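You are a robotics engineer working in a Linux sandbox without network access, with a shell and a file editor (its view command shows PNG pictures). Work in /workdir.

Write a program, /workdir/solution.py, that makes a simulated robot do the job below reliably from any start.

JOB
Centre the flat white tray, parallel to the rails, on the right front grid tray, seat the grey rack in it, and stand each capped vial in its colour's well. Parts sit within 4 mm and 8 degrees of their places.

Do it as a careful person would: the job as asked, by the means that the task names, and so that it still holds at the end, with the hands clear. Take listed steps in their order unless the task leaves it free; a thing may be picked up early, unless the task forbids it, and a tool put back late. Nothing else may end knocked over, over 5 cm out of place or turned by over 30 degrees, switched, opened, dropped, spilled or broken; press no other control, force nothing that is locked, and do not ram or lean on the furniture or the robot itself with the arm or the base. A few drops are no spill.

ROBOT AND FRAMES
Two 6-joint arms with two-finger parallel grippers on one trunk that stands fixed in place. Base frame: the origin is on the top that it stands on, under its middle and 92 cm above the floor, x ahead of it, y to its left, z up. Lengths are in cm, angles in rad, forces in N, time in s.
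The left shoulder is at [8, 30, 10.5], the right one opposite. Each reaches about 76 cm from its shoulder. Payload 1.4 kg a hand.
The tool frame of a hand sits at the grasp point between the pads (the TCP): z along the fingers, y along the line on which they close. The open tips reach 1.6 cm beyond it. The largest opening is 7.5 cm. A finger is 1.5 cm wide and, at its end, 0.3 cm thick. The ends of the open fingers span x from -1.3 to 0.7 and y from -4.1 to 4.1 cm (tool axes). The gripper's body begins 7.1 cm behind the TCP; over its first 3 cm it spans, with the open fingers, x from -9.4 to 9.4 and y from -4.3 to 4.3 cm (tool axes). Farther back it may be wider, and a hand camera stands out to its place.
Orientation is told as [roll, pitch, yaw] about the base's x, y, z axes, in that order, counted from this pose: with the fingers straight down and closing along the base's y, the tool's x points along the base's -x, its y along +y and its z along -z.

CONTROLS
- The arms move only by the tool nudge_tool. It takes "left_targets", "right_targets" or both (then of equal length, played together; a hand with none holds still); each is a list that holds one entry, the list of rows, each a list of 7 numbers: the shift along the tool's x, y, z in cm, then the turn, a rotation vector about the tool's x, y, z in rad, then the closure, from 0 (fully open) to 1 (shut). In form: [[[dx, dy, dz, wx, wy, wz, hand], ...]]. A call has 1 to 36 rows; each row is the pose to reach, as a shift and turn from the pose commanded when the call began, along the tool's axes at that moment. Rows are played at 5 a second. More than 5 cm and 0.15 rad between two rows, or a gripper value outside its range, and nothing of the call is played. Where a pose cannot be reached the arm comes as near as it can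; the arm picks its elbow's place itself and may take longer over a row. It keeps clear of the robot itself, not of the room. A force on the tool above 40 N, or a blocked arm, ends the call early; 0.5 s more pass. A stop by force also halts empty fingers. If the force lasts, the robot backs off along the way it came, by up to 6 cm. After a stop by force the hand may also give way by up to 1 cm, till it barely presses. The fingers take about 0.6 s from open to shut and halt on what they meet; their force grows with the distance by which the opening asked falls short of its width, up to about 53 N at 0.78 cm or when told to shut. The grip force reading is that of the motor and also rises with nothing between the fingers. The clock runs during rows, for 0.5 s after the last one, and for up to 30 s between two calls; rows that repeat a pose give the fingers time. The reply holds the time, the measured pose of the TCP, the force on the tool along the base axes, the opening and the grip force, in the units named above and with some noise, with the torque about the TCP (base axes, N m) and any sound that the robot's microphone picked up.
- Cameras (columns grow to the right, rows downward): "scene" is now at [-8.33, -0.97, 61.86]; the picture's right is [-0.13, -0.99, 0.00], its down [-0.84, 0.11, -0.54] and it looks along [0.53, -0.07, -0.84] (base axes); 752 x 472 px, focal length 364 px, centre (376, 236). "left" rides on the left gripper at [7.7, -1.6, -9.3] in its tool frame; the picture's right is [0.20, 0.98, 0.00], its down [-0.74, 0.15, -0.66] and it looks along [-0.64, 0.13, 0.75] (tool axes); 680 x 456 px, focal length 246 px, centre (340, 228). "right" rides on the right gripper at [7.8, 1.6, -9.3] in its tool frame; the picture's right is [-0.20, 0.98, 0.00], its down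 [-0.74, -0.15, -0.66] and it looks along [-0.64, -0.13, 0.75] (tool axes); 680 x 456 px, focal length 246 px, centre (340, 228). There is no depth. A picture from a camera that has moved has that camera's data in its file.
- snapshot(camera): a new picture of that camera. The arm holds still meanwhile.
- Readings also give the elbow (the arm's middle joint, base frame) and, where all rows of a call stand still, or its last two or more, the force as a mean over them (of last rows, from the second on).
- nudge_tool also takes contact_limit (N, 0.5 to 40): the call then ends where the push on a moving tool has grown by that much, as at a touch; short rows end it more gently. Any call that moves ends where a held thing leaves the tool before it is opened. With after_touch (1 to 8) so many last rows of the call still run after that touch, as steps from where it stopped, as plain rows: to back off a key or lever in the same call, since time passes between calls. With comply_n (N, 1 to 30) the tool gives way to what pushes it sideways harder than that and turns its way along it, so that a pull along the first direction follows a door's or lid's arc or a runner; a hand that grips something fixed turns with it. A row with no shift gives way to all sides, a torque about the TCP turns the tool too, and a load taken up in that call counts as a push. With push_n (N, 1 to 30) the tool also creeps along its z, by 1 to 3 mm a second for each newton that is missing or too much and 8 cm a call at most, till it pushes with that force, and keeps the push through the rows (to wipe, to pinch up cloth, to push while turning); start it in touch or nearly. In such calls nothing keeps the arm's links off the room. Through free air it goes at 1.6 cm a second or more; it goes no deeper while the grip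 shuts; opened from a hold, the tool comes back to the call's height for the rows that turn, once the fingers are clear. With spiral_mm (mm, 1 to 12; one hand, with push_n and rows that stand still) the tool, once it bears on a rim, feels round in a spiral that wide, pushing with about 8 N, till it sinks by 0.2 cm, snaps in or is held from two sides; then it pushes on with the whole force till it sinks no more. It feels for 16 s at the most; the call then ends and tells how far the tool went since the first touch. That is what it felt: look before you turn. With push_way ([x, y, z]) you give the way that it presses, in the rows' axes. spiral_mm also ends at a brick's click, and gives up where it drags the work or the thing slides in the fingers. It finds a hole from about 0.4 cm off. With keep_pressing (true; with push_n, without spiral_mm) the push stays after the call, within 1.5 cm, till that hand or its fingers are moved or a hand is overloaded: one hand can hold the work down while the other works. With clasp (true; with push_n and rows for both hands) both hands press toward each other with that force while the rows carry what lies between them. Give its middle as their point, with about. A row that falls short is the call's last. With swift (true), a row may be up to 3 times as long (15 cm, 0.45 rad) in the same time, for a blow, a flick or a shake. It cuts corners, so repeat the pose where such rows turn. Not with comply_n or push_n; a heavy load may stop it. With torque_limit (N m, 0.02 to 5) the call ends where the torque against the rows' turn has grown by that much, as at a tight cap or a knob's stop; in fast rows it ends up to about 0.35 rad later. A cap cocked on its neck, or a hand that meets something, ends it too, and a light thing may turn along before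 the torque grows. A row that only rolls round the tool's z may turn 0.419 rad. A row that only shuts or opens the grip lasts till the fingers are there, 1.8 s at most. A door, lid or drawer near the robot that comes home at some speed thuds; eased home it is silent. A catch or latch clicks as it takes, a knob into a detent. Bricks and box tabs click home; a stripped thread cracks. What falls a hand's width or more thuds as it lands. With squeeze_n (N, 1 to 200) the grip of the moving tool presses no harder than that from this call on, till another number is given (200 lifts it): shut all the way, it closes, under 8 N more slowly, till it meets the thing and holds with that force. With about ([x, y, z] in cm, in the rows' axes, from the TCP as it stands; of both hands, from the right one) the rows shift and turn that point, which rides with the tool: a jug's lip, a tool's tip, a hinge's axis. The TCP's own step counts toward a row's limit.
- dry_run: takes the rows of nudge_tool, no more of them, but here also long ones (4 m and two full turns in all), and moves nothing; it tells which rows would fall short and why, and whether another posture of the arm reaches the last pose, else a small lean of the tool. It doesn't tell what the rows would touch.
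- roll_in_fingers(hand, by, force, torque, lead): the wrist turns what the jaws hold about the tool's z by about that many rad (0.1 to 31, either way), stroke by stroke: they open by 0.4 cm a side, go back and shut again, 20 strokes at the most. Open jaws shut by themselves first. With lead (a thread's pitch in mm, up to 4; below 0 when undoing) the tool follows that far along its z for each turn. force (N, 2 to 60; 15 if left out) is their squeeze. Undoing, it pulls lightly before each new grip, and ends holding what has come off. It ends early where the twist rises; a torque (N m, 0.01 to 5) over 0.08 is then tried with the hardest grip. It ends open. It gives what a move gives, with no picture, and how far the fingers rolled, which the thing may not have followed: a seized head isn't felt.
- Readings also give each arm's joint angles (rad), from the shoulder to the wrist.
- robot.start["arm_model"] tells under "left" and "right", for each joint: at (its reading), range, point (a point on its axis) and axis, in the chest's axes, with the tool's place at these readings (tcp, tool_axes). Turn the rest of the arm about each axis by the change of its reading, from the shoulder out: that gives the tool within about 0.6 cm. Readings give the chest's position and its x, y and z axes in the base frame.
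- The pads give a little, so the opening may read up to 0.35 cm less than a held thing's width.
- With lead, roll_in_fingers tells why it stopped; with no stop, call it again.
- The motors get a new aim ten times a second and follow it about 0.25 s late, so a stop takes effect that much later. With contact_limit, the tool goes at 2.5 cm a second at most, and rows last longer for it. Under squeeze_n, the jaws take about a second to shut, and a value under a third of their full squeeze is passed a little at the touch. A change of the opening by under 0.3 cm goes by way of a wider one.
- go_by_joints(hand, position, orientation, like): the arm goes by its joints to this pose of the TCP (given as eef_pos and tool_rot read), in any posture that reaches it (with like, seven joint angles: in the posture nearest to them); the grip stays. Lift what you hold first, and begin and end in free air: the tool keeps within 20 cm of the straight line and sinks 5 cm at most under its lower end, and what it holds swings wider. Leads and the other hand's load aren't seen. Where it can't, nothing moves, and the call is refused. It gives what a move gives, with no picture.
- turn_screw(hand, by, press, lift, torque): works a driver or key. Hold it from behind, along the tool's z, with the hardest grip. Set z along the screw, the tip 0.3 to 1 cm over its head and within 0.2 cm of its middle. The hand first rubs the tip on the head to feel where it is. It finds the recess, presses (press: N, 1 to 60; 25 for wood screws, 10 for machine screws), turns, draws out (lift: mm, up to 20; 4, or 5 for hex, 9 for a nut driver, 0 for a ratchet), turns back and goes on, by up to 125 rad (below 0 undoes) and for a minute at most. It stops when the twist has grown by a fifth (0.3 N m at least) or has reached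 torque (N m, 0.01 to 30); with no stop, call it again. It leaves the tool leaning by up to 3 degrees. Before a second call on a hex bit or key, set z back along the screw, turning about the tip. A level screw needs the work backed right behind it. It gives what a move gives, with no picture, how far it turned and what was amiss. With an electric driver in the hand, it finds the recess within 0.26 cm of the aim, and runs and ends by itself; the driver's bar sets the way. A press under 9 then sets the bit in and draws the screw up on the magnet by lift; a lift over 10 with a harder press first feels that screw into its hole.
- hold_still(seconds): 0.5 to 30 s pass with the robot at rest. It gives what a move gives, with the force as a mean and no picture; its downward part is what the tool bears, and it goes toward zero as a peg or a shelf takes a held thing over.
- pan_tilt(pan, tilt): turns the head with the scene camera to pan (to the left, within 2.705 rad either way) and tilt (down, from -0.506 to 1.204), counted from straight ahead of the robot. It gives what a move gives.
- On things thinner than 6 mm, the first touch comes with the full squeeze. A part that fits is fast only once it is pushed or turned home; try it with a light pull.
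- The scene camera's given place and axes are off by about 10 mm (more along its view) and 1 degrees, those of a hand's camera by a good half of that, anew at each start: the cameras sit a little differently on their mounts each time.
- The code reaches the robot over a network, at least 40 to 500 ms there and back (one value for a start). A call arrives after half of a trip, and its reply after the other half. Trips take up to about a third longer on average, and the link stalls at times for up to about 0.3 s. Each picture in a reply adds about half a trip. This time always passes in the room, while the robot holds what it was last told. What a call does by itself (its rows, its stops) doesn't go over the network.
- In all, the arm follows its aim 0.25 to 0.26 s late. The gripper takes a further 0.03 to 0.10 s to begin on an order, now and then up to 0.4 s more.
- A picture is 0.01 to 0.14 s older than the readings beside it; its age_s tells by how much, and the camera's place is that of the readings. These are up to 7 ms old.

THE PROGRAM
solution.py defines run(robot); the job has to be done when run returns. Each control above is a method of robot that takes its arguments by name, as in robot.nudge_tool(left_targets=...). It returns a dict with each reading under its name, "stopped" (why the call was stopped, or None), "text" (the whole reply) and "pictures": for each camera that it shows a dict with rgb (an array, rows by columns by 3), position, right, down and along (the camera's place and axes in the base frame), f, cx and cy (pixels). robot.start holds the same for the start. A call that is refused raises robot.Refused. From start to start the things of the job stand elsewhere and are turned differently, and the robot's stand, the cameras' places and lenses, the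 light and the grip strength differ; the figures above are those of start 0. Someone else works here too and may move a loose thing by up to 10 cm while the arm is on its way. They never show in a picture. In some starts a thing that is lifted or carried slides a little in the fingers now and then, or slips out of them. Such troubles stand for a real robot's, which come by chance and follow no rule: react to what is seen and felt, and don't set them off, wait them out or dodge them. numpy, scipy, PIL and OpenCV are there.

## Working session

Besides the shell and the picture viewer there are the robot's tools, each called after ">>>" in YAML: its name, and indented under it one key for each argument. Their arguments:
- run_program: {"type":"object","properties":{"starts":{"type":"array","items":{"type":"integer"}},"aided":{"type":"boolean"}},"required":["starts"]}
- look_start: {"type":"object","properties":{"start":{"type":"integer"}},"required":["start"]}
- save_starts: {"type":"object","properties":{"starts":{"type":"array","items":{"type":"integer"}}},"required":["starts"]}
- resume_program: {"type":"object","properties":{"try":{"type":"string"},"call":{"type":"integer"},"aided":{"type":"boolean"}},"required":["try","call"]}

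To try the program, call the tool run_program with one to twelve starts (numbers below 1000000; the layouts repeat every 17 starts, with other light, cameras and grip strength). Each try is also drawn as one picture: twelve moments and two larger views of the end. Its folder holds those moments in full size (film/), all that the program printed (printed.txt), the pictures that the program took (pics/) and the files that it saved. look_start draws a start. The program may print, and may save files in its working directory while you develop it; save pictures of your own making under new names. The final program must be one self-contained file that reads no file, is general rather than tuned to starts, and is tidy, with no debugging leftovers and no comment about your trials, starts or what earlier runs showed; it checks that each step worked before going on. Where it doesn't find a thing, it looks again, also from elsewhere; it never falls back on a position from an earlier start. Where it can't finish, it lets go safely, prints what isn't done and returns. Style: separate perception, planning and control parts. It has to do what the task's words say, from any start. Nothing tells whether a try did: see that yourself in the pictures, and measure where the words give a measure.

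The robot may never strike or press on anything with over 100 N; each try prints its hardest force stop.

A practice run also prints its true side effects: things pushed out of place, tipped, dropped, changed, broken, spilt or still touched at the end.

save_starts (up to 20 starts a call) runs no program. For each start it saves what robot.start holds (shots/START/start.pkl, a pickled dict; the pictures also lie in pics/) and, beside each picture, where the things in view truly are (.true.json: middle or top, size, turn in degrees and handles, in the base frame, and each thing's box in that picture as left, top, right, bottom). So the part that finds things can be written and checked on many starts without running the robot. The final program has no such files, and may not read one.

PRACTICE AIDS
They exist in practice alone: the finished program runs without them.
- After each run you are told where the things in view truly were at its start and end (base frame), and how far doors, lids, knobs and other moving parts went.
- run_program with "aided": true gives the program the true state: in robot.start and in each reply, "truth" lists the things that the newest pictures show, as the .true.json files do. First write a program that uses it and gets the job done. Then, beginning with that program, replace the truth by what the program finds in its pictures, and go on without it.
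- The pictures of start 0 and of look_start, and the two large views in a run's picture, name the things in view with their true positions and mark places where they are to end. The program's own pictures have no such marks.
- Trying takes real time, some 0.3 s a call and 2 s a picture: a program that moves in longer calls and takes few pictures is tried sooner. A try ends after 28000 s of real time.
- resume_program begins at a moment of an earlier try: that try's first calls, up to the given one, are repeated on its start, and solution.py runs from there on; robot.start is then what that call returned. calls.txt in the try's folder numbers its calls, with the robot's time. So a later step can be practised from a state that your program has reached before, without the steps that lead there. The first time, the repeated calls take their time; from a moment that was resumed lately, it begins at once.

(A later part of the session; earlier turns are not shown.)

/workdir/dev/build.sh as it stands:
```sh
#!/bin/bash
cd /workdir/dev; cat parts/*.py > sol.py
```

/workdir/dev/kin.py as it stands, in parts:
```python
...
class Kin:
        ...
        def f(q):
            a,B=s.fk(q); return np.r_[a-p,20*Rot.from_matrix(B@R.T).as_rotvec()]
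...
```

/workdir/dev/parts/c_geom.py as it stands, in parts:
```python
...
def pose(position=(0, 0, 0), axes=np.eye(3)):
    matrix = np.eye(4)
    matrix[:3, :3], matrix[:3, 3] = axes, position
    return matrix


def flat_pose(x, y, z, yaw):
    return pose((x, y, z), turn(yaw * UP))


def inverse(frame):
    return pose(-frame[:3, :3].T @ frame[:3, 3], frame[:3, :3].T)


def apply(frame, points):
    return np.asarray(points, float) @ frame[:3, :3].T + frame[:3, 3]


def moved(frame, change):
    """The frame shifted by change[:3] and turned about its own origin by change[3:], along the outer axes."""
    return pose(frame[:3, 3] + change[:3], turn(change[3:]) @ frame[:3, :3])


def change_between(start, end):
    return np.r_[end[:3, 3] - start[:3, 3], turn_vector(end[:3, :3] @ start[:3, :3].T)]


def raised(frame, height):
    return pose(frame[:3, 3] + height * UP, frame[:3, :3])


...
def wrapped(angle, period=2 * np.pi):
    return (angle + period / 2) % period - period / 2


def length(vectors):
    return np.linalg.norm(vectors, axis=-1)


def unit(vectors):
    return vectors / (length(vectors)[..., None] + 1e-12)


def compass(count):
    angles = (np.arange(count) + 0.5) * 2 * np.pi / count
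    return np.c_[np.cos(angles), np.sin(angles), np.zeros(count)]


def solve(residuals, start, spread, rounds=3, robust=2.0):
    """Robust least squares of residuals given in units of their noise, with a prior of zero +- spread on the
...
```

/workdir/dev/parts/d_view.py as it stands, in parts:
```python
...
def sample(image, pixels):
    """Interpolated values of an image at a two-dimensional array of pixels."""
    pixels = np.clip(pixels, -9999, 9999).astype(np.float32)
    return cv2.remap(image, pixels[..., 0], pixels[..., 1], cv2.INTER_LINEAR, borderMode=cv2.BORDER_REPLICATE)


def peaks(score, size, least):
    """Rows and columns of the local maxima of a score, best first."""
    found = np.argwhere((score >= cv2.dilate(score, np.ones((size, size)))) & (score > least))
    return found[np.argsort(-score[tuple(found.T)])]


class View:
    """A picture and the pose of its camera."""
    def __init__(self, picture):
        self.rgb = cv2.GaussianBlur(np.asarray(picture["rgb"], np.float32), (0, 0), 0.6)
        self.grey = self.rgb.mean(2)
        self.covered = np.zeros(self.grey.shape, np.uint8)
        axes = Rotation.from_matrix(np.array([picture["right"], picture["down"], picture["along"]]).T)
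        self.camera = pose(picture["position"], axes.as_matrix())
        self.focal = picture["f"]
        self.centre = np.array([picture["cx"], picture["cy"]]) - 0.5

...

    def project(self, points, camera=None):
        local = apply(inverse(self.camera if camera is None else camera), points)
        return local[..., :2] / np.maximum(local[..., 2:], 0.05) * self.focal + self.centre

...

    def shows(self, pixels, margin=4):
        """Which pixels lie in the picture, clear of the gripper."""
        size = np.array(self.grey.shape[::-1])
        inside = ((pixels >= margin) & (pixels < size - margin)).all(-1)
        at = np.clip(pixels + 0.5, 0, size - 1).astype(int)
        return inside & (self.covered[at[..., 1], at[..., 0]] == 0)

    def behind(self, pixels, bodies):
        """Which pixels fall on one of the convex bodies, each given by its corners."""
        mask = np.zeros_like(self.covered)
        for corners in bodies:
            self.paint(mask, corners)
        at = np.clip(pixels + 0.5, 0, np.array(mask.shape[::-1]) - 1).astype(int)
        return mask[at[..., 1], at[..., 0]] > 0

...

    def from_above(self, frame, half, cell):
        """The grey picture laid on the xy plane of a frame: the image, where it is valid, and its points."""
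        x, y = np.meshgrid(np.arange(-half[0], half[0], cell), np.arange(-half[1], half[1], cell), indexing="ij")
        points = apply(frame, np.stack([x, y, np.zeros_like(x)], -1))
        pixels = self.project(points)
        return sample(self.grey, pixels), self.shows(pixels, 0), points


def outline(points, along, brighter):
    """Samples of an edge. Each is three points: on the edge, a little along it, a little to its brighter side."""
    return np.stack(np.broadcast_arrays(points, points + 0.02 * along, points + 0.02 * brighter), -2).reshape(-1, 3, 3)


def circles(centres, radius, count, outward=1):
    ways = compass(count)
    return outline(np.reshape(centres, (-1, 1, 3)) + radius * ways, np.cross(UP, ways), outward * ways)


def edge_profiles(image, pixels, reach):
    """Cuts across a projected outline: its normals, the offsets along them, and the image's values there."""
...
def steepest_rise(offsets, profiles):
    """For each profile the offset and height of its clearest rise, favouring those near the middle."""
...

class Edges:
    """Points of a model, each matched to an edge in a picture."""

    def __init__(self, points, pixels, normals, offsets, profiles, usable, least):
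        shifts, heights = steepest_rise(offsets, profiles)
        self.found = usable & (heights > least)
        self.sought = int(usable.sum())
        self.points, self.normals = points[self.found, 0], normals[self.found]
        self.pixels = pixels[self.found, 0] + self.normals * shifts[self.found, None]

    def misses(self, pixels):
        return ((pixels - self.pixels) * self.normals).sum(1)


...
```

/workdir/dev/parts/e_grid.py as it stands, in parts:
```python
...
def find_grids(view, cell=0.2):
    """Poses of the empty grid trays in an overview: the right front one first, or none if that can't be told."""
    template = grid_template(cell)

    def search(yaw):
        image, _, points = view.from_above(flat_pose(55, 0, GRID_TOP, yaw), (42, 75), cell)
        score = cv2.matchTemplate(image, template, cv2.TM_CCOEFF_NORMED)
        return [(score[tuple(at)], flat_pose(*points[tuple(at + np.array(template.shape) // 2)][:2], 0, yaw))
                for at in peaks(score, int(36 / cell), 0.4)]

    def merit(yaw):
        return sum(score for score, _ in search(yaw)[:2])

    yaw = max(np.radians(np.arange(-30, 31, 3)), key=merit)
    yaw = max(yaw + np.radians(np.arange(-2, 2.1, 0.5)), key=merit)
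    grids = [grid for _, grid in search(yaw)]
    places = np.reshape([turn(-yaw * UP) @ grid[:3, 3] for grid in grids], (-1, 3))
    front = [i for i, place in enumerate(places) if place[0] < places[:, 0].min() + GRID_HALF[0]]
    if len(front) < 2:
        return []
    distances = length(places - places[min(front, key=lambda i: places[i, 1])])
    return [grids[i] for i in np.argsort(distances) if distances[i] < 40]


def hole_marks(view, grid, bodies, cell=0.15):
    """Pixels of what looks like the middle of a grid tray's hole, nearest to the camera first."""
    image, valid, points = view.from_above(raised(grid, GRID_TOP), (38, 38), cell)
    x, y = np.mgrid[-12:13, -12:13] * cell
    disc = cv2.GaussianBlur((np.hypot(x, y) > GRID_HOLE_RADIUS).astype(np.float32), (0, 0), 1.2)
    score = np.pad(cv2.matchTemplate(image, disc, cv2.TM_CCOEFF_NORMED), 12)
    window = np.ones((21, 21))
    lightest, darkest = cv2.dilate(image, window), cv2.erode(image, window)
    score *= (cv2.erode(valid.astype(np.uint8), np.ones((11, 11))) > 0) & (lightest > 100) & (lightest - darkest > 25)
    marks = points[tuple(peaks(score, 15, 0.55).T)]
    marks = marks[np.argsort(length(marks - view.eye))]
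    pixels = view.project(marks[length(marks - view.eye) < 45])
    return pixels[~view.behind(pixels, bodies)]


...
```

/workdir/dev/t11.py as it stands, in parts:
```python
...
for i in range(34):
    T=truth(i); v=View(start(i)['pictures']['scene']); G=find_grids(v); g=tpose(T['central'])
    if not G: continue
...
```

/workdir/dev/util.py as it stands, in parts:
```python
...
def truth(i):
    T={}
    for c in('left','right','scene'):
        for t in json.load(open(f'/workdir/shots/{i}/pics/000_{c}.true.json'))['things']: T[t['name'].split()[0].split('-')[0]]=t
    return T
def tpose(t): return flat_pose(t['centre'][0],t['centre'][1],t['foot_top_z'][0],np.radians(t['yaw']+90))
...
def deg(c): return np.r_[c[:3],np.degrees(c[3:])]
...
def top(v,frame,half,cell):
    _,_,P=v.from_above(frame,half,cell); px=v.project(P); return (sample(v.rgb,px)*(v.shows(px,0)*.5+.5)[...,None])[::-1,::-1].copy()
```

View /workdir/pics/a.png

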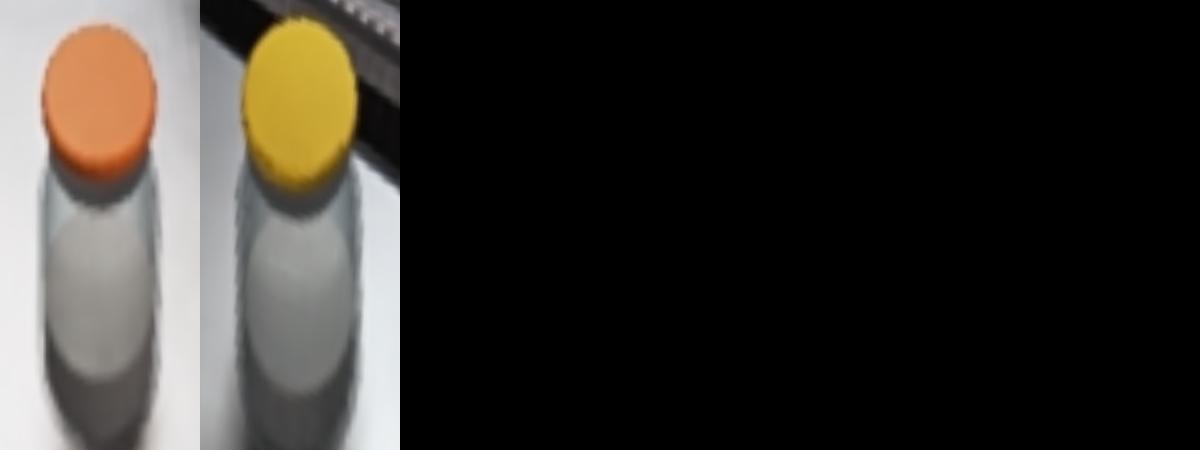

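```bash
cd /workdir/dev; cat > parts/a_head.py <<'E'
"""Set the white tray on the right front grid tray, seat the rack in it and stand the vials in their wells.

Lengths are in cm and angles in rad. Poses are 4 x 4 matrices in the station frame, unless named otherwise. That frame
lies at bench level under the middle of the right front grid tray, with y along the rails and z up. A thing's own
frame lies in the middle of its foot, with y along its length.

The parts of this file: shapes and geometry, perception, planning, control, and the job's steps.
"""
import itertools
from collections import namedtuple

import cv2
import numpy as np
from scipy.optimize import linear_sum_assignment
from scipy.spatial.transform import Rotation

# ======================================================================================================
# Shapes and geometry
# ======================================================================================================

UP = np.array([0.0, 0.0, 1.0])
FINGERS_DOWN = np.diag([-1.0, 1.0, -1.0])
FULL_OPENING = 7.5

GRID_TOP = 2.8
GRID_HALF = np.array([11.6, 11.0])
GRID_HOLE_RADIUS = 1.43
GRID_HOLES = np.array([[3.645 * (i - 2), 3.245 * (j - 2.5), GRID_TOP] for i in range(5) for j in range(6)])

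TRAY_HALF, TRAY_INNER_HALF, TRAY_POCKET_HALF = (4.7, 16.1), (3.7, 15.1), (2.65, 14.05)
TRAY_TOP, TRAY_LEDGE, TRAY_FLOOR = 1.8, 1.1, 0.4

RACK_HALF, RACK_TOP = (2.35, 13.7), 2.4
RING_RADII = (1.44, 2.05)
WELL_FLOOR = 0.4
HUES = {"red": 1, "orange": 27, "yellow": 52, "green": 135, "blue": 222, "purple": 265}
WELLS = {colour: np.array([0, 4.5 * (2.5 - i), RACK_TOP]) for i, colour in enumerate(HUES)}

VIAL_RADIUS, VIAL_TOP = 1.25, 5.25
CAP_RADIUS, CAP_MIDDLE, CAP_THICKNESS = 1.14, 5.1, 0.22

E
cat >> parts/c_geom.py <<'E'
def box(half, top):
    return np.array(list(itertools.product((-half[0], half[0]), (-half[1], half[1]), (0, top))), float)


def vial_hull():
    return np.concatenate([VIAL_RADIUS * compass(10) + height * UP for height in (0, VIAL_TOP)])


def gripper_hulls(opening):
    """Corners of the convex pieces of the fingers and the gripper's body, in the tool frame."""
    sections = [(1.6, -0.7, 0.72, 0.23), (-1.3, -2.7, 0.87, 0.64), (-5.4, -5.6, 1.07, 2.15), (-7.1, -9.4, 1.15, 2.2)]
    rings = [[(x, opening / 2 + y, z) for x in (far, near) for y in (0, thickness)]
             for z, far, near, thickness in sections]
    fingers = [np.array(a + b) * (1, side, 1) for a, b in zip(rings, rings[1:]) for side in (-1, 1)]
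    return fingers + [np.array(list(itertools.product((-9.4, 1.1), (-5.5, 5.5), (-6.7, -11))))]


E
python3 - <<'E'
s=open('parts/d_view.py').read()
a=s.index('class Edges:')
s=s[:a]+'''Edges = namedtuple("Edges", "points pixels normals sought")
Fit = namedtuple("Fit", "pose information agreeing share")


def find_edges(view, image, model, frame, reach, least, bodies=()):
    """Match a model's outline at this pose to rises in an image within reach pixels, except behind the bodies."""
    pixels = view.project(apply(frame, model))
    usable = view.shows(pixels[:, 0]) & ~view.behind(pixels[:, 0], bodies)
    if not usable.any():
        return Edges(np.zeros((0, 3)), np.zeros((0, 2)), np.zeros((0, 2)), 0)
    model, pixels = model[usable], pixels[usable]
    normals, offsets, profiles = edge_profiles(image, pixels, reach)
    shifts, heights = steepest_rise(offsets, profiles)
    found = heights > least
    return Edges(model[found, 0], (pixels[:, 0] + normals * shifts[:, None])[found], normals[found], len(model))


def joined(groups):
    points, pixels, normals, sought = zip(*groups)
    return Edges(np.concatenate(points), np.concatenate(pixels), np.concatenate(normals), sum(sought))


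def misses(view, edges, frame):
    """By how many pixels the model at this pose misses its edges."""
    return ((view.project(apply(frame, edges.points)) - edges.pixels) * edges.normals).sum(1)


def fit_pose(view, edges_at, believed, spread, reaches):
    """Refine a pose, known within spread, on the edges that edges_at(pose, reach) finds."""
    change = np.zeros(6)
    for reach in reaches:
        edges = edges_at(moved(believed, change), reach)
        change, information = solve(lambda x: misses(view, edges, moved(believed, x)), change, spread,
                                    robust=0.3 * reach)
    agreeing = int((abs(misses(view, edges, moved(believed, change))) < 0.9).sum())
    return Fit(moved(believed, change), information, agreeing, agreeing / max(edges.sought, 1))


def resting(shift, yaw):
    """The spread of the pose of a thing that rests on a level support."""
    return np.array([shift, shift, 0.1, 0.006, 0.006, yaw])


def loose(shift, angle):
    return np.repeat([shift, angle], 3)


'''
s=s.replace('''        self.covered = np''','''        lit = (self.grey > 70) & (self.rgb.max(2) < 245)
        if lit.any():
            self.rgb /= np.median(self.rgb[lit] / self.grey[lit, None], 0)
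        self.hsv = cv2.cvtColor(self.rgb, cv2.COLOR_RGB2HSV)
        self.covered = np''')
a=s.index('    def project(self');b=s.index('    def shows')
s=s[:a]+'''    def tint(self, colour):
        """How far each pixel departs from grey toward this colour."""
        return self.rgb @ np.cos(np.radians(HUES[colour] - np.array([0, 120, 240]))).astype(np.float32)

    def vivid(self):
        return (self.hsv[..., 1] > 0.27) & (self.hsv[..., 1] * self.hsv[..., 2] > 28)

    def coloured(self, colour):
        slack = 15 if HUES[colour] < 90 else 21
        return self.vivid() & (abs(wrapped(self.hsv[..., 0] - HUES[colour], 360)) < slack)

    def project(self, points):
        local = apply(inverse(self.camera), points)
        return local[..., :2] / np.maximum(local[..., 2:], 0.05) * self.focal + self.centre

    def rays(self, pixels):
        slopes = (np.asarray(pixels, float) - self.centre) / self.focal
        return unit(np.concatenate([slopes, np.ones_like(slopes[..., :1])], -1) @ self.camera[:3, :3].T)

    def on_level(self, pixels, height, frame=np.eye(4)):
        """Where the rays through these pixels meet the plane z = height of a frame, in that frame."""
        eye, rays = apply(inverse(frame), self.eye), self.rays(pixels) @ frame[:3, :3]
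        return eye + rays * (height - eye[2]) / np.minimum(rays[..., 2:], -0.01)

'''+s[b:]
a=s.index('    def from_above');b=s.index('def outline')
s=s[:a]+'''    def from_above(self, image, frame, half, cell):
        """An image of this view laid on the xy plane of a frame, where it is valid, and the points of its cells."""
        x, y = np.meshgrid(np.arange(-half[0], half[0], cell), np.arange(-half[1], half[1], cell), indexing="ij")
        points = apply(frame, np.stack([x, y, np.zeros_like(x)], -1))
        pixels = self.project(points)
        return sample(image.astype(np.float32), pixels), self.shows(pixels, 0), points


'''+s[b:]
open('parts/d_view.py','w').write(s)

s=open('parts/e_grid.py').read()
s=s.replace('view.from_above(flat','view.from_above(view.grey, flat').replace('"""Poses of the empty grid trays in an overview: the right front one first, or none if that can\'t be told."""','"""Rough poses of the empty grid trays, in the robot\'s frame: the right front one first, or none at all."""')
a=s.index('def hole_marks')
s=s[:a]+'''def hole_marks(view, bodies, cell=0.15):
    """Pixels of what looks like the middle of a grid tray's hole, nearest to the camera first."""
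    image, valid, points = view.from_above(view.grey, pose(GRID_TOP * UP), (38, 38), cell)
    x, y = np.mgrid[-12:13, -12:13] * cell
    disc = cv2.GaussianBlur((np.hypot(x, y) > GRID_HOLE_RADIUS).astype(np.float32), (0, 0), 1.2)
    score = np.pad(cv2.matchTemplate(image, disc, cv2.TM_CCOEFF_NORMED), 12)
    lightest, darkest = cv2.dilate(image, np.ones((21, 21))), cv2.erode(image, np.ones((21, 21)))
    score *= (cv2.erode(valid.astype(np.uint8), np.ones((11, 11))) > 0) & (lightest > 100) & (lightest - darkest > 25)
    marks = points[tuple(peaks(score, 15, 0.55).T)]
    marks = marks[np.argsort(length(marks - view.eye))]
    pixels = view.project(marks[length(marks - view.eye) < 45])
    return pixels[~view.behind(pixels, bodies)]


def match_holes(view, grids, spread, bodies=()):
    """The pose of the station, within spread of where it is believed, that lays the most holes on marks."""
    holes = np.concatenate([apply(grid, GRID_HOLES) for grid in grids])
    marks = hole_marks(view, bodies)
    seen = view.on_level(marks, GRID_TOP)
    gaps = length(seen[:, None] - holes)
    in_lattice = (length(seen[:, None] - seen) < 4.5).sum(1) > 2
    best, best_merit = None, 5.0
    for seed in np.flatnonzero(in_lattice & (gaps.min(1) < 3))[:9:3]:
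        for hole in np.flatnonzero(gaps[seed] < 3 * spread[0] + 1):
            change = np.r_[seen[seed] - holes[hole], 0, 0, 0]
            for radius, slack in ((5.5, 1.1), (11, 0.9), (60, 0.8), (60, 0.5)):
                distances = length(view.on_level(marks, GRID_TOP, moved(np.eye(4), change))[:, None] - holes)
                used = (distances.min(1) < slack) & (length(seen - seen[seed]) < radius)
                matched = holes[distances.argmin(1)[used]]
                change, _ = solve(lambda x: (view.project(apply(moved(np.eye(4), x), matched)) - marks[used]).ravel() / 2,
                                  change, spread, 2)
            merit = used.sum() - 0.15 * np.square(change / spread).sum()
            if merit > best_merit:
                best, best_merit = moved(np.eye(4), change), merit
    return best


def fit_grids(view, grids, believed, spread, play, bodies=()):
    """Fit the station's pose to the grid trays' holes, while each further grid tray may shift by about play.
    Returns the fit, or None where too few holes show, and the grid trays' poses in the station."""
    spread = np.r_[spread, np.tile([play, play, play / 30], len(grids) - 1)]
    unknowns = np.zeros(len(spread))

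    def layout(x):
        return grids[:1] + [grid @ flat_pose(dx, dy, 0, yaw) for grid, (dx, dy, yaw) in zip(grids[1:], x[6:].reshape(-1, 3))]

    def frames(x):
        return [moved(believed, x[:6]) @ grid for grid in layout(x)]

    def residuals(x):
        return np.concatenate([misses(view, edges, frame) for edges, frame in zip(groups, frames(x))])

    distances = [length(apply(frame, GRID_HOLES) - view.eye) for frame in frames(unknowns)]
    models = [circles(GRID_HOLES[far < max(1.6 * np.min(distances), 32)], GRID_HOLE_RADIUS, 16) for far in distances]
    for reach in (4.5, 3, 2, 1.5):
        groups = [find_edges(view, view.grey, model, frame, reach, 10, bodies)
                  for model, frame in zip(models, frames(unknowns))]
        unknowns, information = solve(residuals, unknowns, spread, robust=0.3 * reach)
    agreeing = int((abs(residuals(unknowns)) < 0.9).sum())
    others = information[6:, 6:] + np.diag(spread[6:] ** -2.0)
    information = information[:6, :6] - information[:6, 6:] @ np.linalg.solve(others, information[6:, :6])
    fit = Fit(moved(believed, unknowns[:6]), information, agreeing, agreeing / max(joined(groups).sought, 1))
    return (fit, layout(unknowns)) if agreeing > 70 and fit.share > 0.45 else (None, grids)


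'''
open('parts/e_grid.py','w').write(s)
E
cat > parts/f_things.py <<'E'
# --- The hand's own fingers ---------------------------------------------------------------------------

def straight_edge(start, end, brighter, count):
    start, end = np.array(start, float), np.array(end, float)
    return outline(np.linspace(start, end, count + 2)[1:-1], unit(end - start), np.array(brighter, float))


def open_fingers_outline():
    y = FULL_OPENING / 2 + 0.03
    finger = np.concatenate([
        straight_edge((0.72, y + 0.23, 1.6), (0.87, y + 0.64, -1.31), (0, 1, 0), 10),
        straight_edge((0.87, y + 0.64, -1.31), (1.07, y + 2.155, -5.4), (0, 1, 0), 20),
        straight_edge((0.72, y, 1.6), (0.72, y + 0.23, 1.6), UP, 3),
        straight_edge((0.72, y, 1.6), (-0.6, y, 1.6), UP, 5),
        straight_edge((-1.776, y, 0), (-4.172, y, -3.5), (-1, 0, 1), 25)])
    return np.concatenate([finger, finger * (1, -1, 1)])


def find_mount(views, nominal):
    """A hand camera's true pose in the tool frame, from the open fingers' outline in several pictures, or None."""
    view, image, model = views[0], np.mean([view.grey for view in views], 0), open_fingers_outline()
    tool = view.camera @ inverse(nominal)

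    def contrast(shift):
        profiles = edge_profiles(image, view.project(apply(tool, model[::2] + shift)), 4)[2]
        return np.tanh((profiles[:, -1] - profiles[:, 0]) / 30).mean()

    shift = np.zeros(3)
    for step, count in ((0.3, 8), (0.1, 4)):
        shift = max(shift + step * np.array(list(itertools.product(range(-count, count + 1), repeat=3))), key=contrast)
    fit = fit_pose(view, lambda frame, reach: find_edges(view, image, model, frame, reach, 8),
                   tool @ pose(shift), loose(0.6, 0.012), (8, 5, 3, 2))
    return inverse(fit.pose) @ view.camera if fit.share > 0.6 else None


# --- White tray ---------------------------------------------------------------------------------------

def tray_outline(eye):
    """The tray's edges that show from this point of its frame: the rim's outside and the walls facing the eye."""
    steps = [(TRAY_HALF, 0.02, TRAY_TOP - 0.03, -1), (TRAY_INNER_HALF, 0, TRAY_TOP - 0.03, 1),
             (TRAY_INNER_HALF, 0, TRAY_LEDGE, -1), (TRAY_POCKET_HALF, 0, TRAY_LEDGE, 1),
             (TRAY_POCKET_HALF, 0, TRAY_FLOOR, -1)]
    lines = []
    for (half, inset, height, brighter), axis, sign in itertools.product(steps, (0, 1), (-1, 1)):
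        out, along = sign * np.eye(3)[axis], np.eye(3)[1 - axis] * (half[1 - axis] - 0.7)
        middle = out * (half[axis] - inset) + height * UP
        line = straight_edge(middle - along, middle + along, brighter * out, 14 if axis else 36)
        lines.append(line if half is TRAY_HALF else line[unit(eye - line[:, 0]) @ out < -0.25])
    return np.concatenate(lines)


def fit_tray(view, believed, spread, bodies=(), reaches=(6, 4, 2.5, 2)):
    def edges_at(frame, reach):
        return find_edges(view, view.grey, tray_outline(apply(inverse(frame), view.eye)), frame, reach, 7, bodies)

    return fit_pose(view, edges_at, believed, spread, reaches)


def tray_guesses(view, centre, half, yaws, cell=0.25):
    """Level poses around a point at which the picture shows a plain bright oblong of the tray's size, best first."""
    def mean_over(image, size, shift=(0, 0)):
        blurred = cv2.blur(image, (int(size[1] / cell) | 1, int(size[0] / cell) | 1))
        return np.roll(blurred, (-round(shift[0] / cell), -round(shift[1] / cell)), (0, 1))

    (a, b), guesses = TRAY_HALF, []
    for yaw in yaws:
        image, valid, points = view.from_above(view.grey, raised(flat_pose(*centre, yaw), TRAY_TOP),
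                                               (half + a, half + b), cell)
        valid = cv2.erode(valid.astype(np.float32), np.ones((5, 5)))
        across, along = [np.tanh((np.roll(image, -2, axis) - np.roll(image, 2, axis)) / 40) * valid for axis in (0, 1)]
        score = sum(-sign * (0.3 * mean_over(across, (0, 2 * b - 2), (sign * a, 0))
                             + 0.2 * mean_over(along, (2 * a - 2, 0), (0, sign * b))) for sign in (-1, 1))
        score -= mean_over((image < 110) * valid + abs(along), (2 * a - 1, 2 * b - 6))
        guesses += [(score[tuple(at)], flat_pose(*points[tuple(at)][:2], centre[2], yaw))
                    for at in peaks(score, 9, 0.1)[:2]]
    return [guess for _, guess in sorted(guesses, key=lambda entry: -entry[0])[:4]]


# --- Rack ---------------------------------------------------------------------------------------------

def fit_rack(view, believed, spread, bodies=(), reaches=(7, 4, 2.5, 2)):
    rings = [(view.tint(colour), np.r_[circles(well, RING_RADII[0], 24), circles(well, RING_RADII[1], 32, -1)])
             for colour, well in WELLS.items()]

    def edges_at(frame, reach):
        return joined(find_edges(view, tint, ring, frame, reach, 12, bodies) for tint, ring in rings)

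    return fit_pose(view, edges_at, believed, spread, reaches)


def rack_guesses(view, centre, half, cell=0.2):
    """The level pose around a point, if any, at which the picture shows the row of coloured rings."""
    radius = np.hypot(*np.mgrid[-12:13, -12:13]) * cell
    ring, hole = (radius > RING_RADII[0]) & (radius < RING_RADII[1]), radius < 0.9
    kernel = (ring / ring.sum() - 0.4 * hole / hole.sum()).astype(np.float32)
    responses = {}
    for colour in HUES:
        image, valid, points = view.from_above(view.coloured(colour), pose(centre + RACK_TOP * UP), (half + 14,) * 2, cell)
        responses[colour] = cv2.filter2D(image * valid, -1, kernel)
    yaws = np.radians(np.arange(-180, 180, 1.5))
    ways = np.c_[-np.sin(yaws), np.cos(yaws)]
    best, best_score = [], 1.2
    for colour, response in responses.items():
        for at in peaks(response, 11, 0.3)[:3]:
            middles = at - ways * WELLS[colour][1] / cell
            score = sum(sample(responses[other], (middles + ways * well[1] / cell)[None, :, ::-1])[0]
                        for other, well in WELLS.items())
            if score.max() > best_score:
                place = points[0, 0, :2] + cell * middles[score.argmax()]
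                best, best_score = [flat_pose(*place, centre[2], yaws[score.argmax()])], score.max()
    return best


# --- Vials --------------------------------------------------------------------------------------------

def cap_outline(eye):
    """The outline of a vial's cap as seen from this point of its frame."""
    ways = compass(40)
    toward = eye - CAP_MIDDLE * UP - CAP_RADIUS * ways
    heights = CAP_MIDDLE - CAP_THICKNESS / 2 * np.sign((toward * ways).sum(1) * toward[:, 2])
    return outline(CAP_RADIUS * ways + heights[:, None] * UP, np.cross(UP, ways), -ways)


def fit_vial(view, colour, believed, spread, bodies=(), reaches=(7, 4, 2.5, 2)):
    """Fit a vial by its cap; the spread is that of the cap's middle."""
    tint, to_cap = view.tint(colour), pose(CAP_MIDDLE * UP)

    def edges_at(cap, reach):
        model = cap_outline(apply(to_cap @ inverse(cap), view.eye)) - CAP_MIDDLE * UP
        return find_edges(view, tint, model, cap, reach, 12, bodies)

    fit = fit_pose(view, edges_at, believed @ to_cap, spread, reaches)
    return fit._replace(pose=fit.pose @ inverse(to_cap))


Patch = namedtuple("Patch", "pixel place area hue")


def patches(view, mask, height, bodies=()):
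    """The connected patches of a mask, with the place and the area that they would have at this height."""
    count, labels, stats, middles = cv2.connectedComponentsWithStats((mask & (view.covered == 0)).astype(np.uint8))
    found = []
    for label in np.flatnonzero((stats[:, 4] >= 8) & (np.arange(count) > 0) & ~view.behind(middles, bodies)):
        place, beside, below = view.on_level(middles[label] + [[0, 0], [1, 0], [0, 1]], height)
        hue = np.median(wrapped(view.hsv[..., 0][labels == label] - 150, 360)) + 150
        found.append(Patch(middles[label], place, stats[label, 4] * length(np.cross(beside - place, below - place)), hue))
    return found


def find_caps(view, bodies):
    """Poses of the vials on the bench by colour, from an overview. Large yellow plates mark the control panel,
    whose buttons look like caps."""
    on_bench = [patch for patch in patches(view, view.vivid(), CAP_MIDDLE, bodies)
                if -55 < patch.place[0] < -GRID_HALF[0] and abs(patch.place[1]) < 70]
    plates = [patch.place[1] for patch in on_bench if patch.area > 15 and patch.hue < 70 and patch.place[1] < -30]
    caps = [patch for patch in on_bench if 1.2 < patch.area < 10 and patch.place[1] > max(plates, default=-99) + 5]
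    off_hue = np.reshape([abs(cap.hue - hue) for cap in caps for hue in HUES.values()], (-1, len(HUES)))
    doubt = np.reshape([0.1 * abs(cap.place[1] - 10) + 2 * abs(cap.area - 5) for cap in caps], (-1, 1))
    pairs = zip(*linear_sum_assignment(np.where(off_hue < 20, off_hue + doubt, 100)))
    return {list(HUES)[j]: pose(caps[i].place - CAP_MIDDLE * UP) for i, j in pairs if off_hue[i, j] < 20}


E
./build.sh; sed -i 's/v.from_above(frame/v.from_above(v.grey,frame/' util.py
cat > t15.py <<'E'
from util import *
for i in range(34):
    T=truth(i); v=View(start(i)['pictures']['scene']); G=find_grids(v); g=tpose(T['central']); c0=v.camera
    if not G: print(i,'none');continue
    v.camera=inverse(G[0])@v.camera; grids=[inverse(G[0])@x for x in G]
    fit,grids=fit_grids(v,grids,np.eye(4),loose(2,.03),0.6)
    if fit is None: print(i,'nofit');continue
    v.camera=inverse(fit.pose)@v.camera
    err=lambda P,k:deg(change_between(tpose(T[k]),g@P))[[0,1,5]]
    t=time.time(); gs=tray_guesses(v,np.array([0,-20,0]),25,np.radians(np.arange(-30,31,3))); fs=[fit_tray(v,x,resting(1,.05),reaches=(3,2,1.5)) for x in gs]; f=max(fs,key=lambda f:f.agreeing) if fs else None
    r=[fit_rack(v,x,resting(1,.05),reaches=(2,1.5)) for x in rack_guesses(v,np.array([-25,0,0]),45)]
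    caps=find_caps(v,[apply(x.pose,box(RACK_HALF,2.4)) for x in r])
    print(i,round(fit.share,2),grids[1][:2,3],(g@v.camera)[:3,3]-c0[:3,3],'tray',f and (err(f.pose,'flat'),round(f.share,2)),'rack',[(err(x.pose,'grey'),round(x.share,2)) for x in r],len(caps),np.max([length(err(p,k)[:2]) if k in T else 99 for k,p in caps.items()]).round(2),round(time.time()-t,1))
    if i==0: print('pole',apply(g,v.on_level([[365,402],[330,402],[401,402],[365,367]],0)))
E
python3 t15.py | sed 's/array//g'
```

```text
0 0.95 [-0.04 22.21] [ 0.19  0.12 -1.77] tray (([0.  , 0.47, 0.26]), 0.72) rack [(([-0.33, -0.07,  0.22]), 0.8)] 6 0.43 0.5
pole [[ 0.53  0.08  0.  ]
 [ 1.2   5.35  0.  ]
 [-0.16 -5.33  0.  ]
 [ 5.62 -0.48  0.  ]]
1 0.91 [-0.04 22.2 ] [-0.45  1.81 -0.18] tray (([-0.63, -0.24, -3.45]), 0.52) rack [(([-0.21, -0.16,  0.02]), 0.62)] 6 0.39 0.5
2 1.0 [ 0.01 22.14] [0.45 0.57 0.48] tray (([-0.09, -0.05, -0.01]), 0.84) rack [(([-0.05, -0.05, -0.25]), 1.0)] 6 0.22 0.5
3 0.89 [-0.07 22.33] [-1.66  0.25 -0.75] tray (([ 0.01, -0.64,  0.08]), 0.9) rack [(([-0.49, -0.13, -0.25]), 0.88)] 6 0.68 0.4
4 0.96 [-0.04 22.18] [ 0.95  0.36 -2.46] tray (([-0.01, -0.37,  0.02]), 0.9) rack [(([-0.28, -0.06,  0.05]), 1.0)] 6 0.37 0.4
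5 0.96 [-0.07 22.21] [-0.3   0.15 -1.09] tray (([-22.15,  45.01,   0.03]), 0.23) rack [(([-0.25, -0.06, -0.29]), 0.9)] 6 0.43 0.4
6 0.93 [-0.   22.29] [-0.6  -0.32 -0.05] tray (([-22.09,  29.65,  -0.23]), 0.16) rack [(([-0.27, -0.22,  0.31]), 0.65)] 6 0.46 0.4
7 0.95 [-0.02 22.22] [-1.56  0.77  1.22] tray (([-0.04,  0.33, -0.04]), 0.74) rack [(([-0.29, -0.14, -0.2 ]), 0.74)] 6 0.46 0.4
8 0.94 [-0.03 22.32] [-2.64  0.29 -0.27] tray (([-1.63,  3.39, -0.14]), 0.48) rack [(([-0.44, -0.08, -0.22]), 0.68)] 6 0.65 0.4
9 0.94 [-0.03 22.22] [-1.34  1.29  0.46] tray (([-0.07, -0.29, -0.17]), 0.92) rack [(([-0.3 , -0.05, -0.33]), 0.94)] 6 0.43 0.4
10 0.89 [-0.02 22.32] [-1.45 -0.13  0.02] tray (([-0.08, -0.38, -0.15]), 0.92) rack [(([-0.49, -0.08, -0.07]), 0.94)] 6 99.0 0.4
11 0.93 [-0.06 22.26] [ 0.8  -0.65 -1.55] tray (([-22.02,  45.98,   0.04]), 0.15) rack [(([-0.24, -0.16,  0.11]), 0.48)] 6 0.5 0.4
12 0.93 [-0.04 22.26] [-0.29  0.73 -0.25] tray (([-22.13,  49.42,   0.06]), 0.2) rack [(([-0.3 , -0.16, -0.29]), 0.86)] 6 0.55 0.4
13 0.94 [-0.04 22.16] [-1.37  1.09  0.56] tray (([-21.25,  45.28,  -5.06]), 0.12) rack [(([-0.16, -0.1 ,  0.14]), 0.65)] 6 0.33 0.4
14 0.9 [-0.04 22.31] [-1.27  0.6   0.56] tray (([-22.22,  50.76,   0.03]), 0.18) rack [(([-0.26, -0.15, -0.25]), 0.49)] 6 0.66 0.4
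15 0.95 [-0.01 22.15] [-0.26  0.8   3.28] tray (([-21.97,  45.51,  -0.07]), 0.16) rack [(([-0.11, -0.17, -0.37]), 0.6)] 6 0.31 0.4
16 0.96 [-0.02 22.2 ] [-1.56  0.73  1.18] tray (([-0.08, -0.28, -0.15]), 0.94) rack [(([-0.32, -0.07, -0.16]), 0.97)] 5 0.48 0.4
17 0.95 [-0.03 22.25] [-0.67  0.24 -0.38] tray (([-22.09,  46.56,  -0.01]), 0.16) rack [(([-0.37, -0.13,  0.26]), 0.78)] 6 0.47 0.5
18 0.88 [-0.05 22.27] [-0.9   0.85 -0.3 ] tray (([-0.46, -0.4 , -2.74]), 0.53) rack [(([-0.3 , -0.2 , -0.21]), 0.55)] 6 0.49 0.5
19 0.95 [-0.04 22.18] [-1.58  0.05  1.16] tray (([-0.  ,  3.98,  0.12]), 0.61) rack [(([-0.21, -0.  , -0.31]), 1.0)] 6 0.45 0.5
20 0.96 [-0.03 22.24] [ 0.34 -0.85  0.26] tray (([-0.06, -0.37, -0.09]), 0.91) rack [(([-0.38, -0.09, -0.21]), 1.0)] 6 0.53 0.5
21 0.97 [-0.02 22.18] [-0.23  1.47  0.3 ] tray (([-0.07, -0.22, -0.25]), 0.9) rack [(([-0.26, -0.05,  0.09]), 1.0)] 6 0.36 0.5
22 0.97 [-0.02 22.29] [-1.51  0.08  1.49] tray (([-22.02,  45.45,  -0.03]), 0.19) rack [(([-0.31, -0.15, -0.32]), 0.85)] 6 0.5 0.5
23 none
24 0.97 [-0.03 22.21] [-0.44 -0.28 -0.58] tray (([-0.03,  3.83,  0.13]), 0.64) rack [(([-0.26, -0.12, -0.23]), 0.74)] 6 0.47 0.4
25 0.89 [-0.07 22.34] [-0.82 -0.78 -1.58] tray (([-8.98, 33.99, -0.08]), 0.34) rack [(([-0.5 , -0.13, -0.12]), 0.54)] 6 0.7 0.4
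26 0.95 [-0.04 22.26] [ 0.4   0.75 -1.01] tray (([-0.02, -0.44, -0.01]), 0.9) rack [(([-0.3 , -0.14, -0.24]), 0.97)] 6 0.51 0.5
27 0.94 [-0.03 22.26] [-0.54 -0.53  0.17] tray (([-0.07, -0.32, -0.09]), 0.92) rack [(([-0.41, -0.09, -0.05]), 1.0)] 6 99.0 0.5
28 0.95 [-0.04 22.18] [-0.88  1.75  2.56] tray (([-22.04,  47.88,   0.01]), 0.16) rack [(([-0.2 ,  0.01, -0.1 ]), 0.55)] 6 0.38 0.5
29 0.95 [-0.04 22.25] [-1.02  0.2   0.04] tray (([-22.13,  49.68,  -0.2 ]), 0.16) rack [(([-0.31, -0.13, -0.34]), 0.89)] 6 0.49 0.4
30 0.92 [-0.07 22.29] [-0.15  0.25 -0.01] tray (([-21.47,  45.28,  -3.69]), 0.15) rack [(([-0.34, -0.16, -0.02]), 0.58)] 6 0.59 0.4
31 0.9 [-0.05 22.27] [-0.8  -0.47  0.19] tray (([-22.17,  50.57,   0.05]), 0.15) rack [(([-0.22, -0.12, -0.01]), 0.65)] 6 0.51 0.4
32 none
33 0.95 [-0.01 22.16] [-1.83 -0.26  1.65] tray (([-0.09, -0.14, -0.23]), 0.98) rack [(([-0.22, -0.08, -0.18]), 1.0)] 6 99.0 0.5
```

```bash
cd /workdir; ls; ls dev dev/parts runs; wc -l dev/parts/*; cat dev/parts/a_head.py dev/parts/c_geom.py
```

```text
dev
pics
runs
shots
solution.py
start0
dev:
build.sh
fixes.pkl
kin.py
mont.py
parts
sol.py
t1.py
t10.py
t11.py
t12.py
t13.py
t14.py
t15.py
t2.py
t3.py
t4.py
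t5.py
t6.py
t7.py
t8.py
t9.py
util.py
v0.py
views3.pkl

dev/parts:
a_head.py
c_geom.py
d_view.py
e_grid.py
f_things.py

runs:
002_start1
003_start3
004_start10
004_start2
004_start9
   41 dev/parts/a_head.py
  104 dev/parts/c_geom.py
  166 dev/parts/d_view.py
   99 dev/parts/e_grid.py
  162 dev/parts/f_things.py
  572 total
"""Set the white tray on the right front grid tray, seat the rack in it and stand the vials in their wells.

Lengths are in cm and angles in rad. Poses are 4 x 4 matrices in the station frame, unless named otherwise. That frame
lies at bench level under the middle of the right front grid tray, with y along the rails and z up. A thing's own
frame lies in the middle of its foot, with y along its length.

The parts of this file: shapes and geometry, perception, planning, control, and the job's steps.
"""
import itertools
from collections import namedtuple

import cv2
import numpy as np
from scipy.optimize import linear_sum_assignment
from scipy.spatial.transform import Rotation

# ======================================================================================================
# Shapes and geometry
# ======================================================================================================

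UP = np.array([0.0, 0.0, 1.0])
FINGERS_DOWN = np.diag([-1.0, 1.0, -1.0])
FULL_OPENING = 7.5

GRID_TOP = 2.8
GRID_HALF = np.array([11.6, 11.0])
GRID_HOLE_RADIUS = 1.43
GRID_HOLES = np.array([[3.645 * (i - 2), 3.245 * (j - 2.5), GRID_TOP] for i in range(5) for j in range(6)])

TRAY_HALF, TRAY_INNER_HALF, TRAY_POCKET_HALF = (4.7, 16.1), (3.7, 15.1), (2.65, 14.05)
TRAY_TOP, TRAY_LEDGE, TRAY_FLOOR = 1.8, 1.1, 0.4

RACK_HALF, RACK_TOP = (2.35, 13.7), 2.4
RING_RADII = (1.44, 2.05)
WELL_FLOOR = 0.4
HUES = {"red": 1, "orange": 27, "yellow": 52, "green": 135, "blue": 222, "purple": 265}
WELLS = {colour: np.array([0, 4.5 * (2.5 - i), RACK_TOP]) for i, colour in enumerate(HUES)}

VIAL_RADIUS, VIAL_TOP = 1.25, 5.25
CAP_RADIUS, CAP_MIDDLE, CAP_THICKNESS = 1.14, 5.1, 0.22


class Trouble(Exception):
    """A step did not go as planned."""


def turn(vector):
    return cv2.Rodrigues(np.array(vector, float))[0]


def turn_vector(matrix):
    return Rotation.from_matrix(matrix[:3, :3]).as_rotvec()


def pose(position=(0, 0, 0), axes=np.eye(3)):
    matrix = np.eye(4)
    matrix[:3, :3], matrix[:3, 3] = axes, position
    return matrix


def flat_pose(x, y, z, yaw):
    return pose((x, y, z), turn(yaw * UP))


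def inverse(frame):
    return pose(-frame[:3, :3].T @ frame[:3, 3], frame[:3, :3].T)


def apply(frame, points):
    return np.asarray(points, float) @ frame[:3, :3].T + frame[:3, 3]


def moved(frame, change):
    """The frame shifted by change[:3] and turned about its own origin by change[3:], along the outer axes."""
    return pose(frame[:3, 3] + change[:3], turn(change[3:]) @ frame[:3, :3])


def change_between(start, end):
    return np.r_[end[:3, 3] - start[:3, 3], turn_vector(end[:3, :3] @ start[:3, :3].T)]


def raised(frame, height):
    return pose(frame[:3, 3] + height * UP, frame[:3, :3])


def at_height(frame, height):
    return raised(frame, height - frame[2, 3])


def yaw_of(frame):
    return np.arctan2(-frame[0, 1], frame[1, 1])


def lean_of(frame):
    return np.arccos(np.clip(frame[2, 2], -1, 1))


def wrapped(angle, period=2 * np.pi):
    return (angle + period / 2) % period - period / 2


def length(vectors):
    return np.linalg.norm(vectors, axis=-1)


def unit(vectors):
    return vectors / (length(vectors)[..., None] + 1e-12)


def compass(count):
    angles = (np.arange(count) + 0.5) * 2 * np.pi / count
    return np.c_[np.cos(angles), np.sin(angles), np.zeros(count)]


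def solve(residuals, start, spread, rounds=3, robust=2.0):
    """Robust least squares of residuals given in units of their noise, with a prior of zero +- spread on the
    unknowns. Returns the unknowns and the information that the residuals alone give on them."""
    x = np.array(start, float)
    prior = np.diag(1 / np.square(spread))
    for _ in range(rounds):
        r = residuals(x)
        slopes = np.stack([(residuals(x + step) - r) / 1e-5 for step in 1e-5 * np.eye(len(x))], 1)
        weighted = slopes.T / (1 + (r / robust) ** 2)
        information = weighted @ slopes
        x -= np.linalg.solve(information + prior, weighted @ r + prior @ x)
    return x, information


def box(half, top):
    return np.array(list(itertools.product((-half[0], half[0]), (-half[1], half[1]), (0, top))), float)


def vial_hull():
    return np.concatenate([VIAL_RADIUS * compass(10) + height * UP for height in (0, VIAL_TOP)])


def gripper_hulls(opening):
    """Corners of the convex pieces of the fingers and the gripper's body, in the tool frame."""
    sections = [(1.6, -0.7, 0.72, 0.23), (-1.3, -2.7, 0.87, 0.64), (-5.4, -5.6, 1.07, 2.15), (-7.1, -9.4, 1.15, 2.2)]
    rings = [[(x, opening / 2 + y, z) for x in (far, near) for y in (0, thickness)]
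             for z, far, near, thickness in sections]
    fingers = [np.array(a + b) * (1, side, 1) for a, b in zip(rings, rings[1:]) for side in (-1, 1)]
    return fingers + [np.array(list(itertools.product((-9.4, 1.1), (-5.5, 5.5), (-6.7, -11))))]
```

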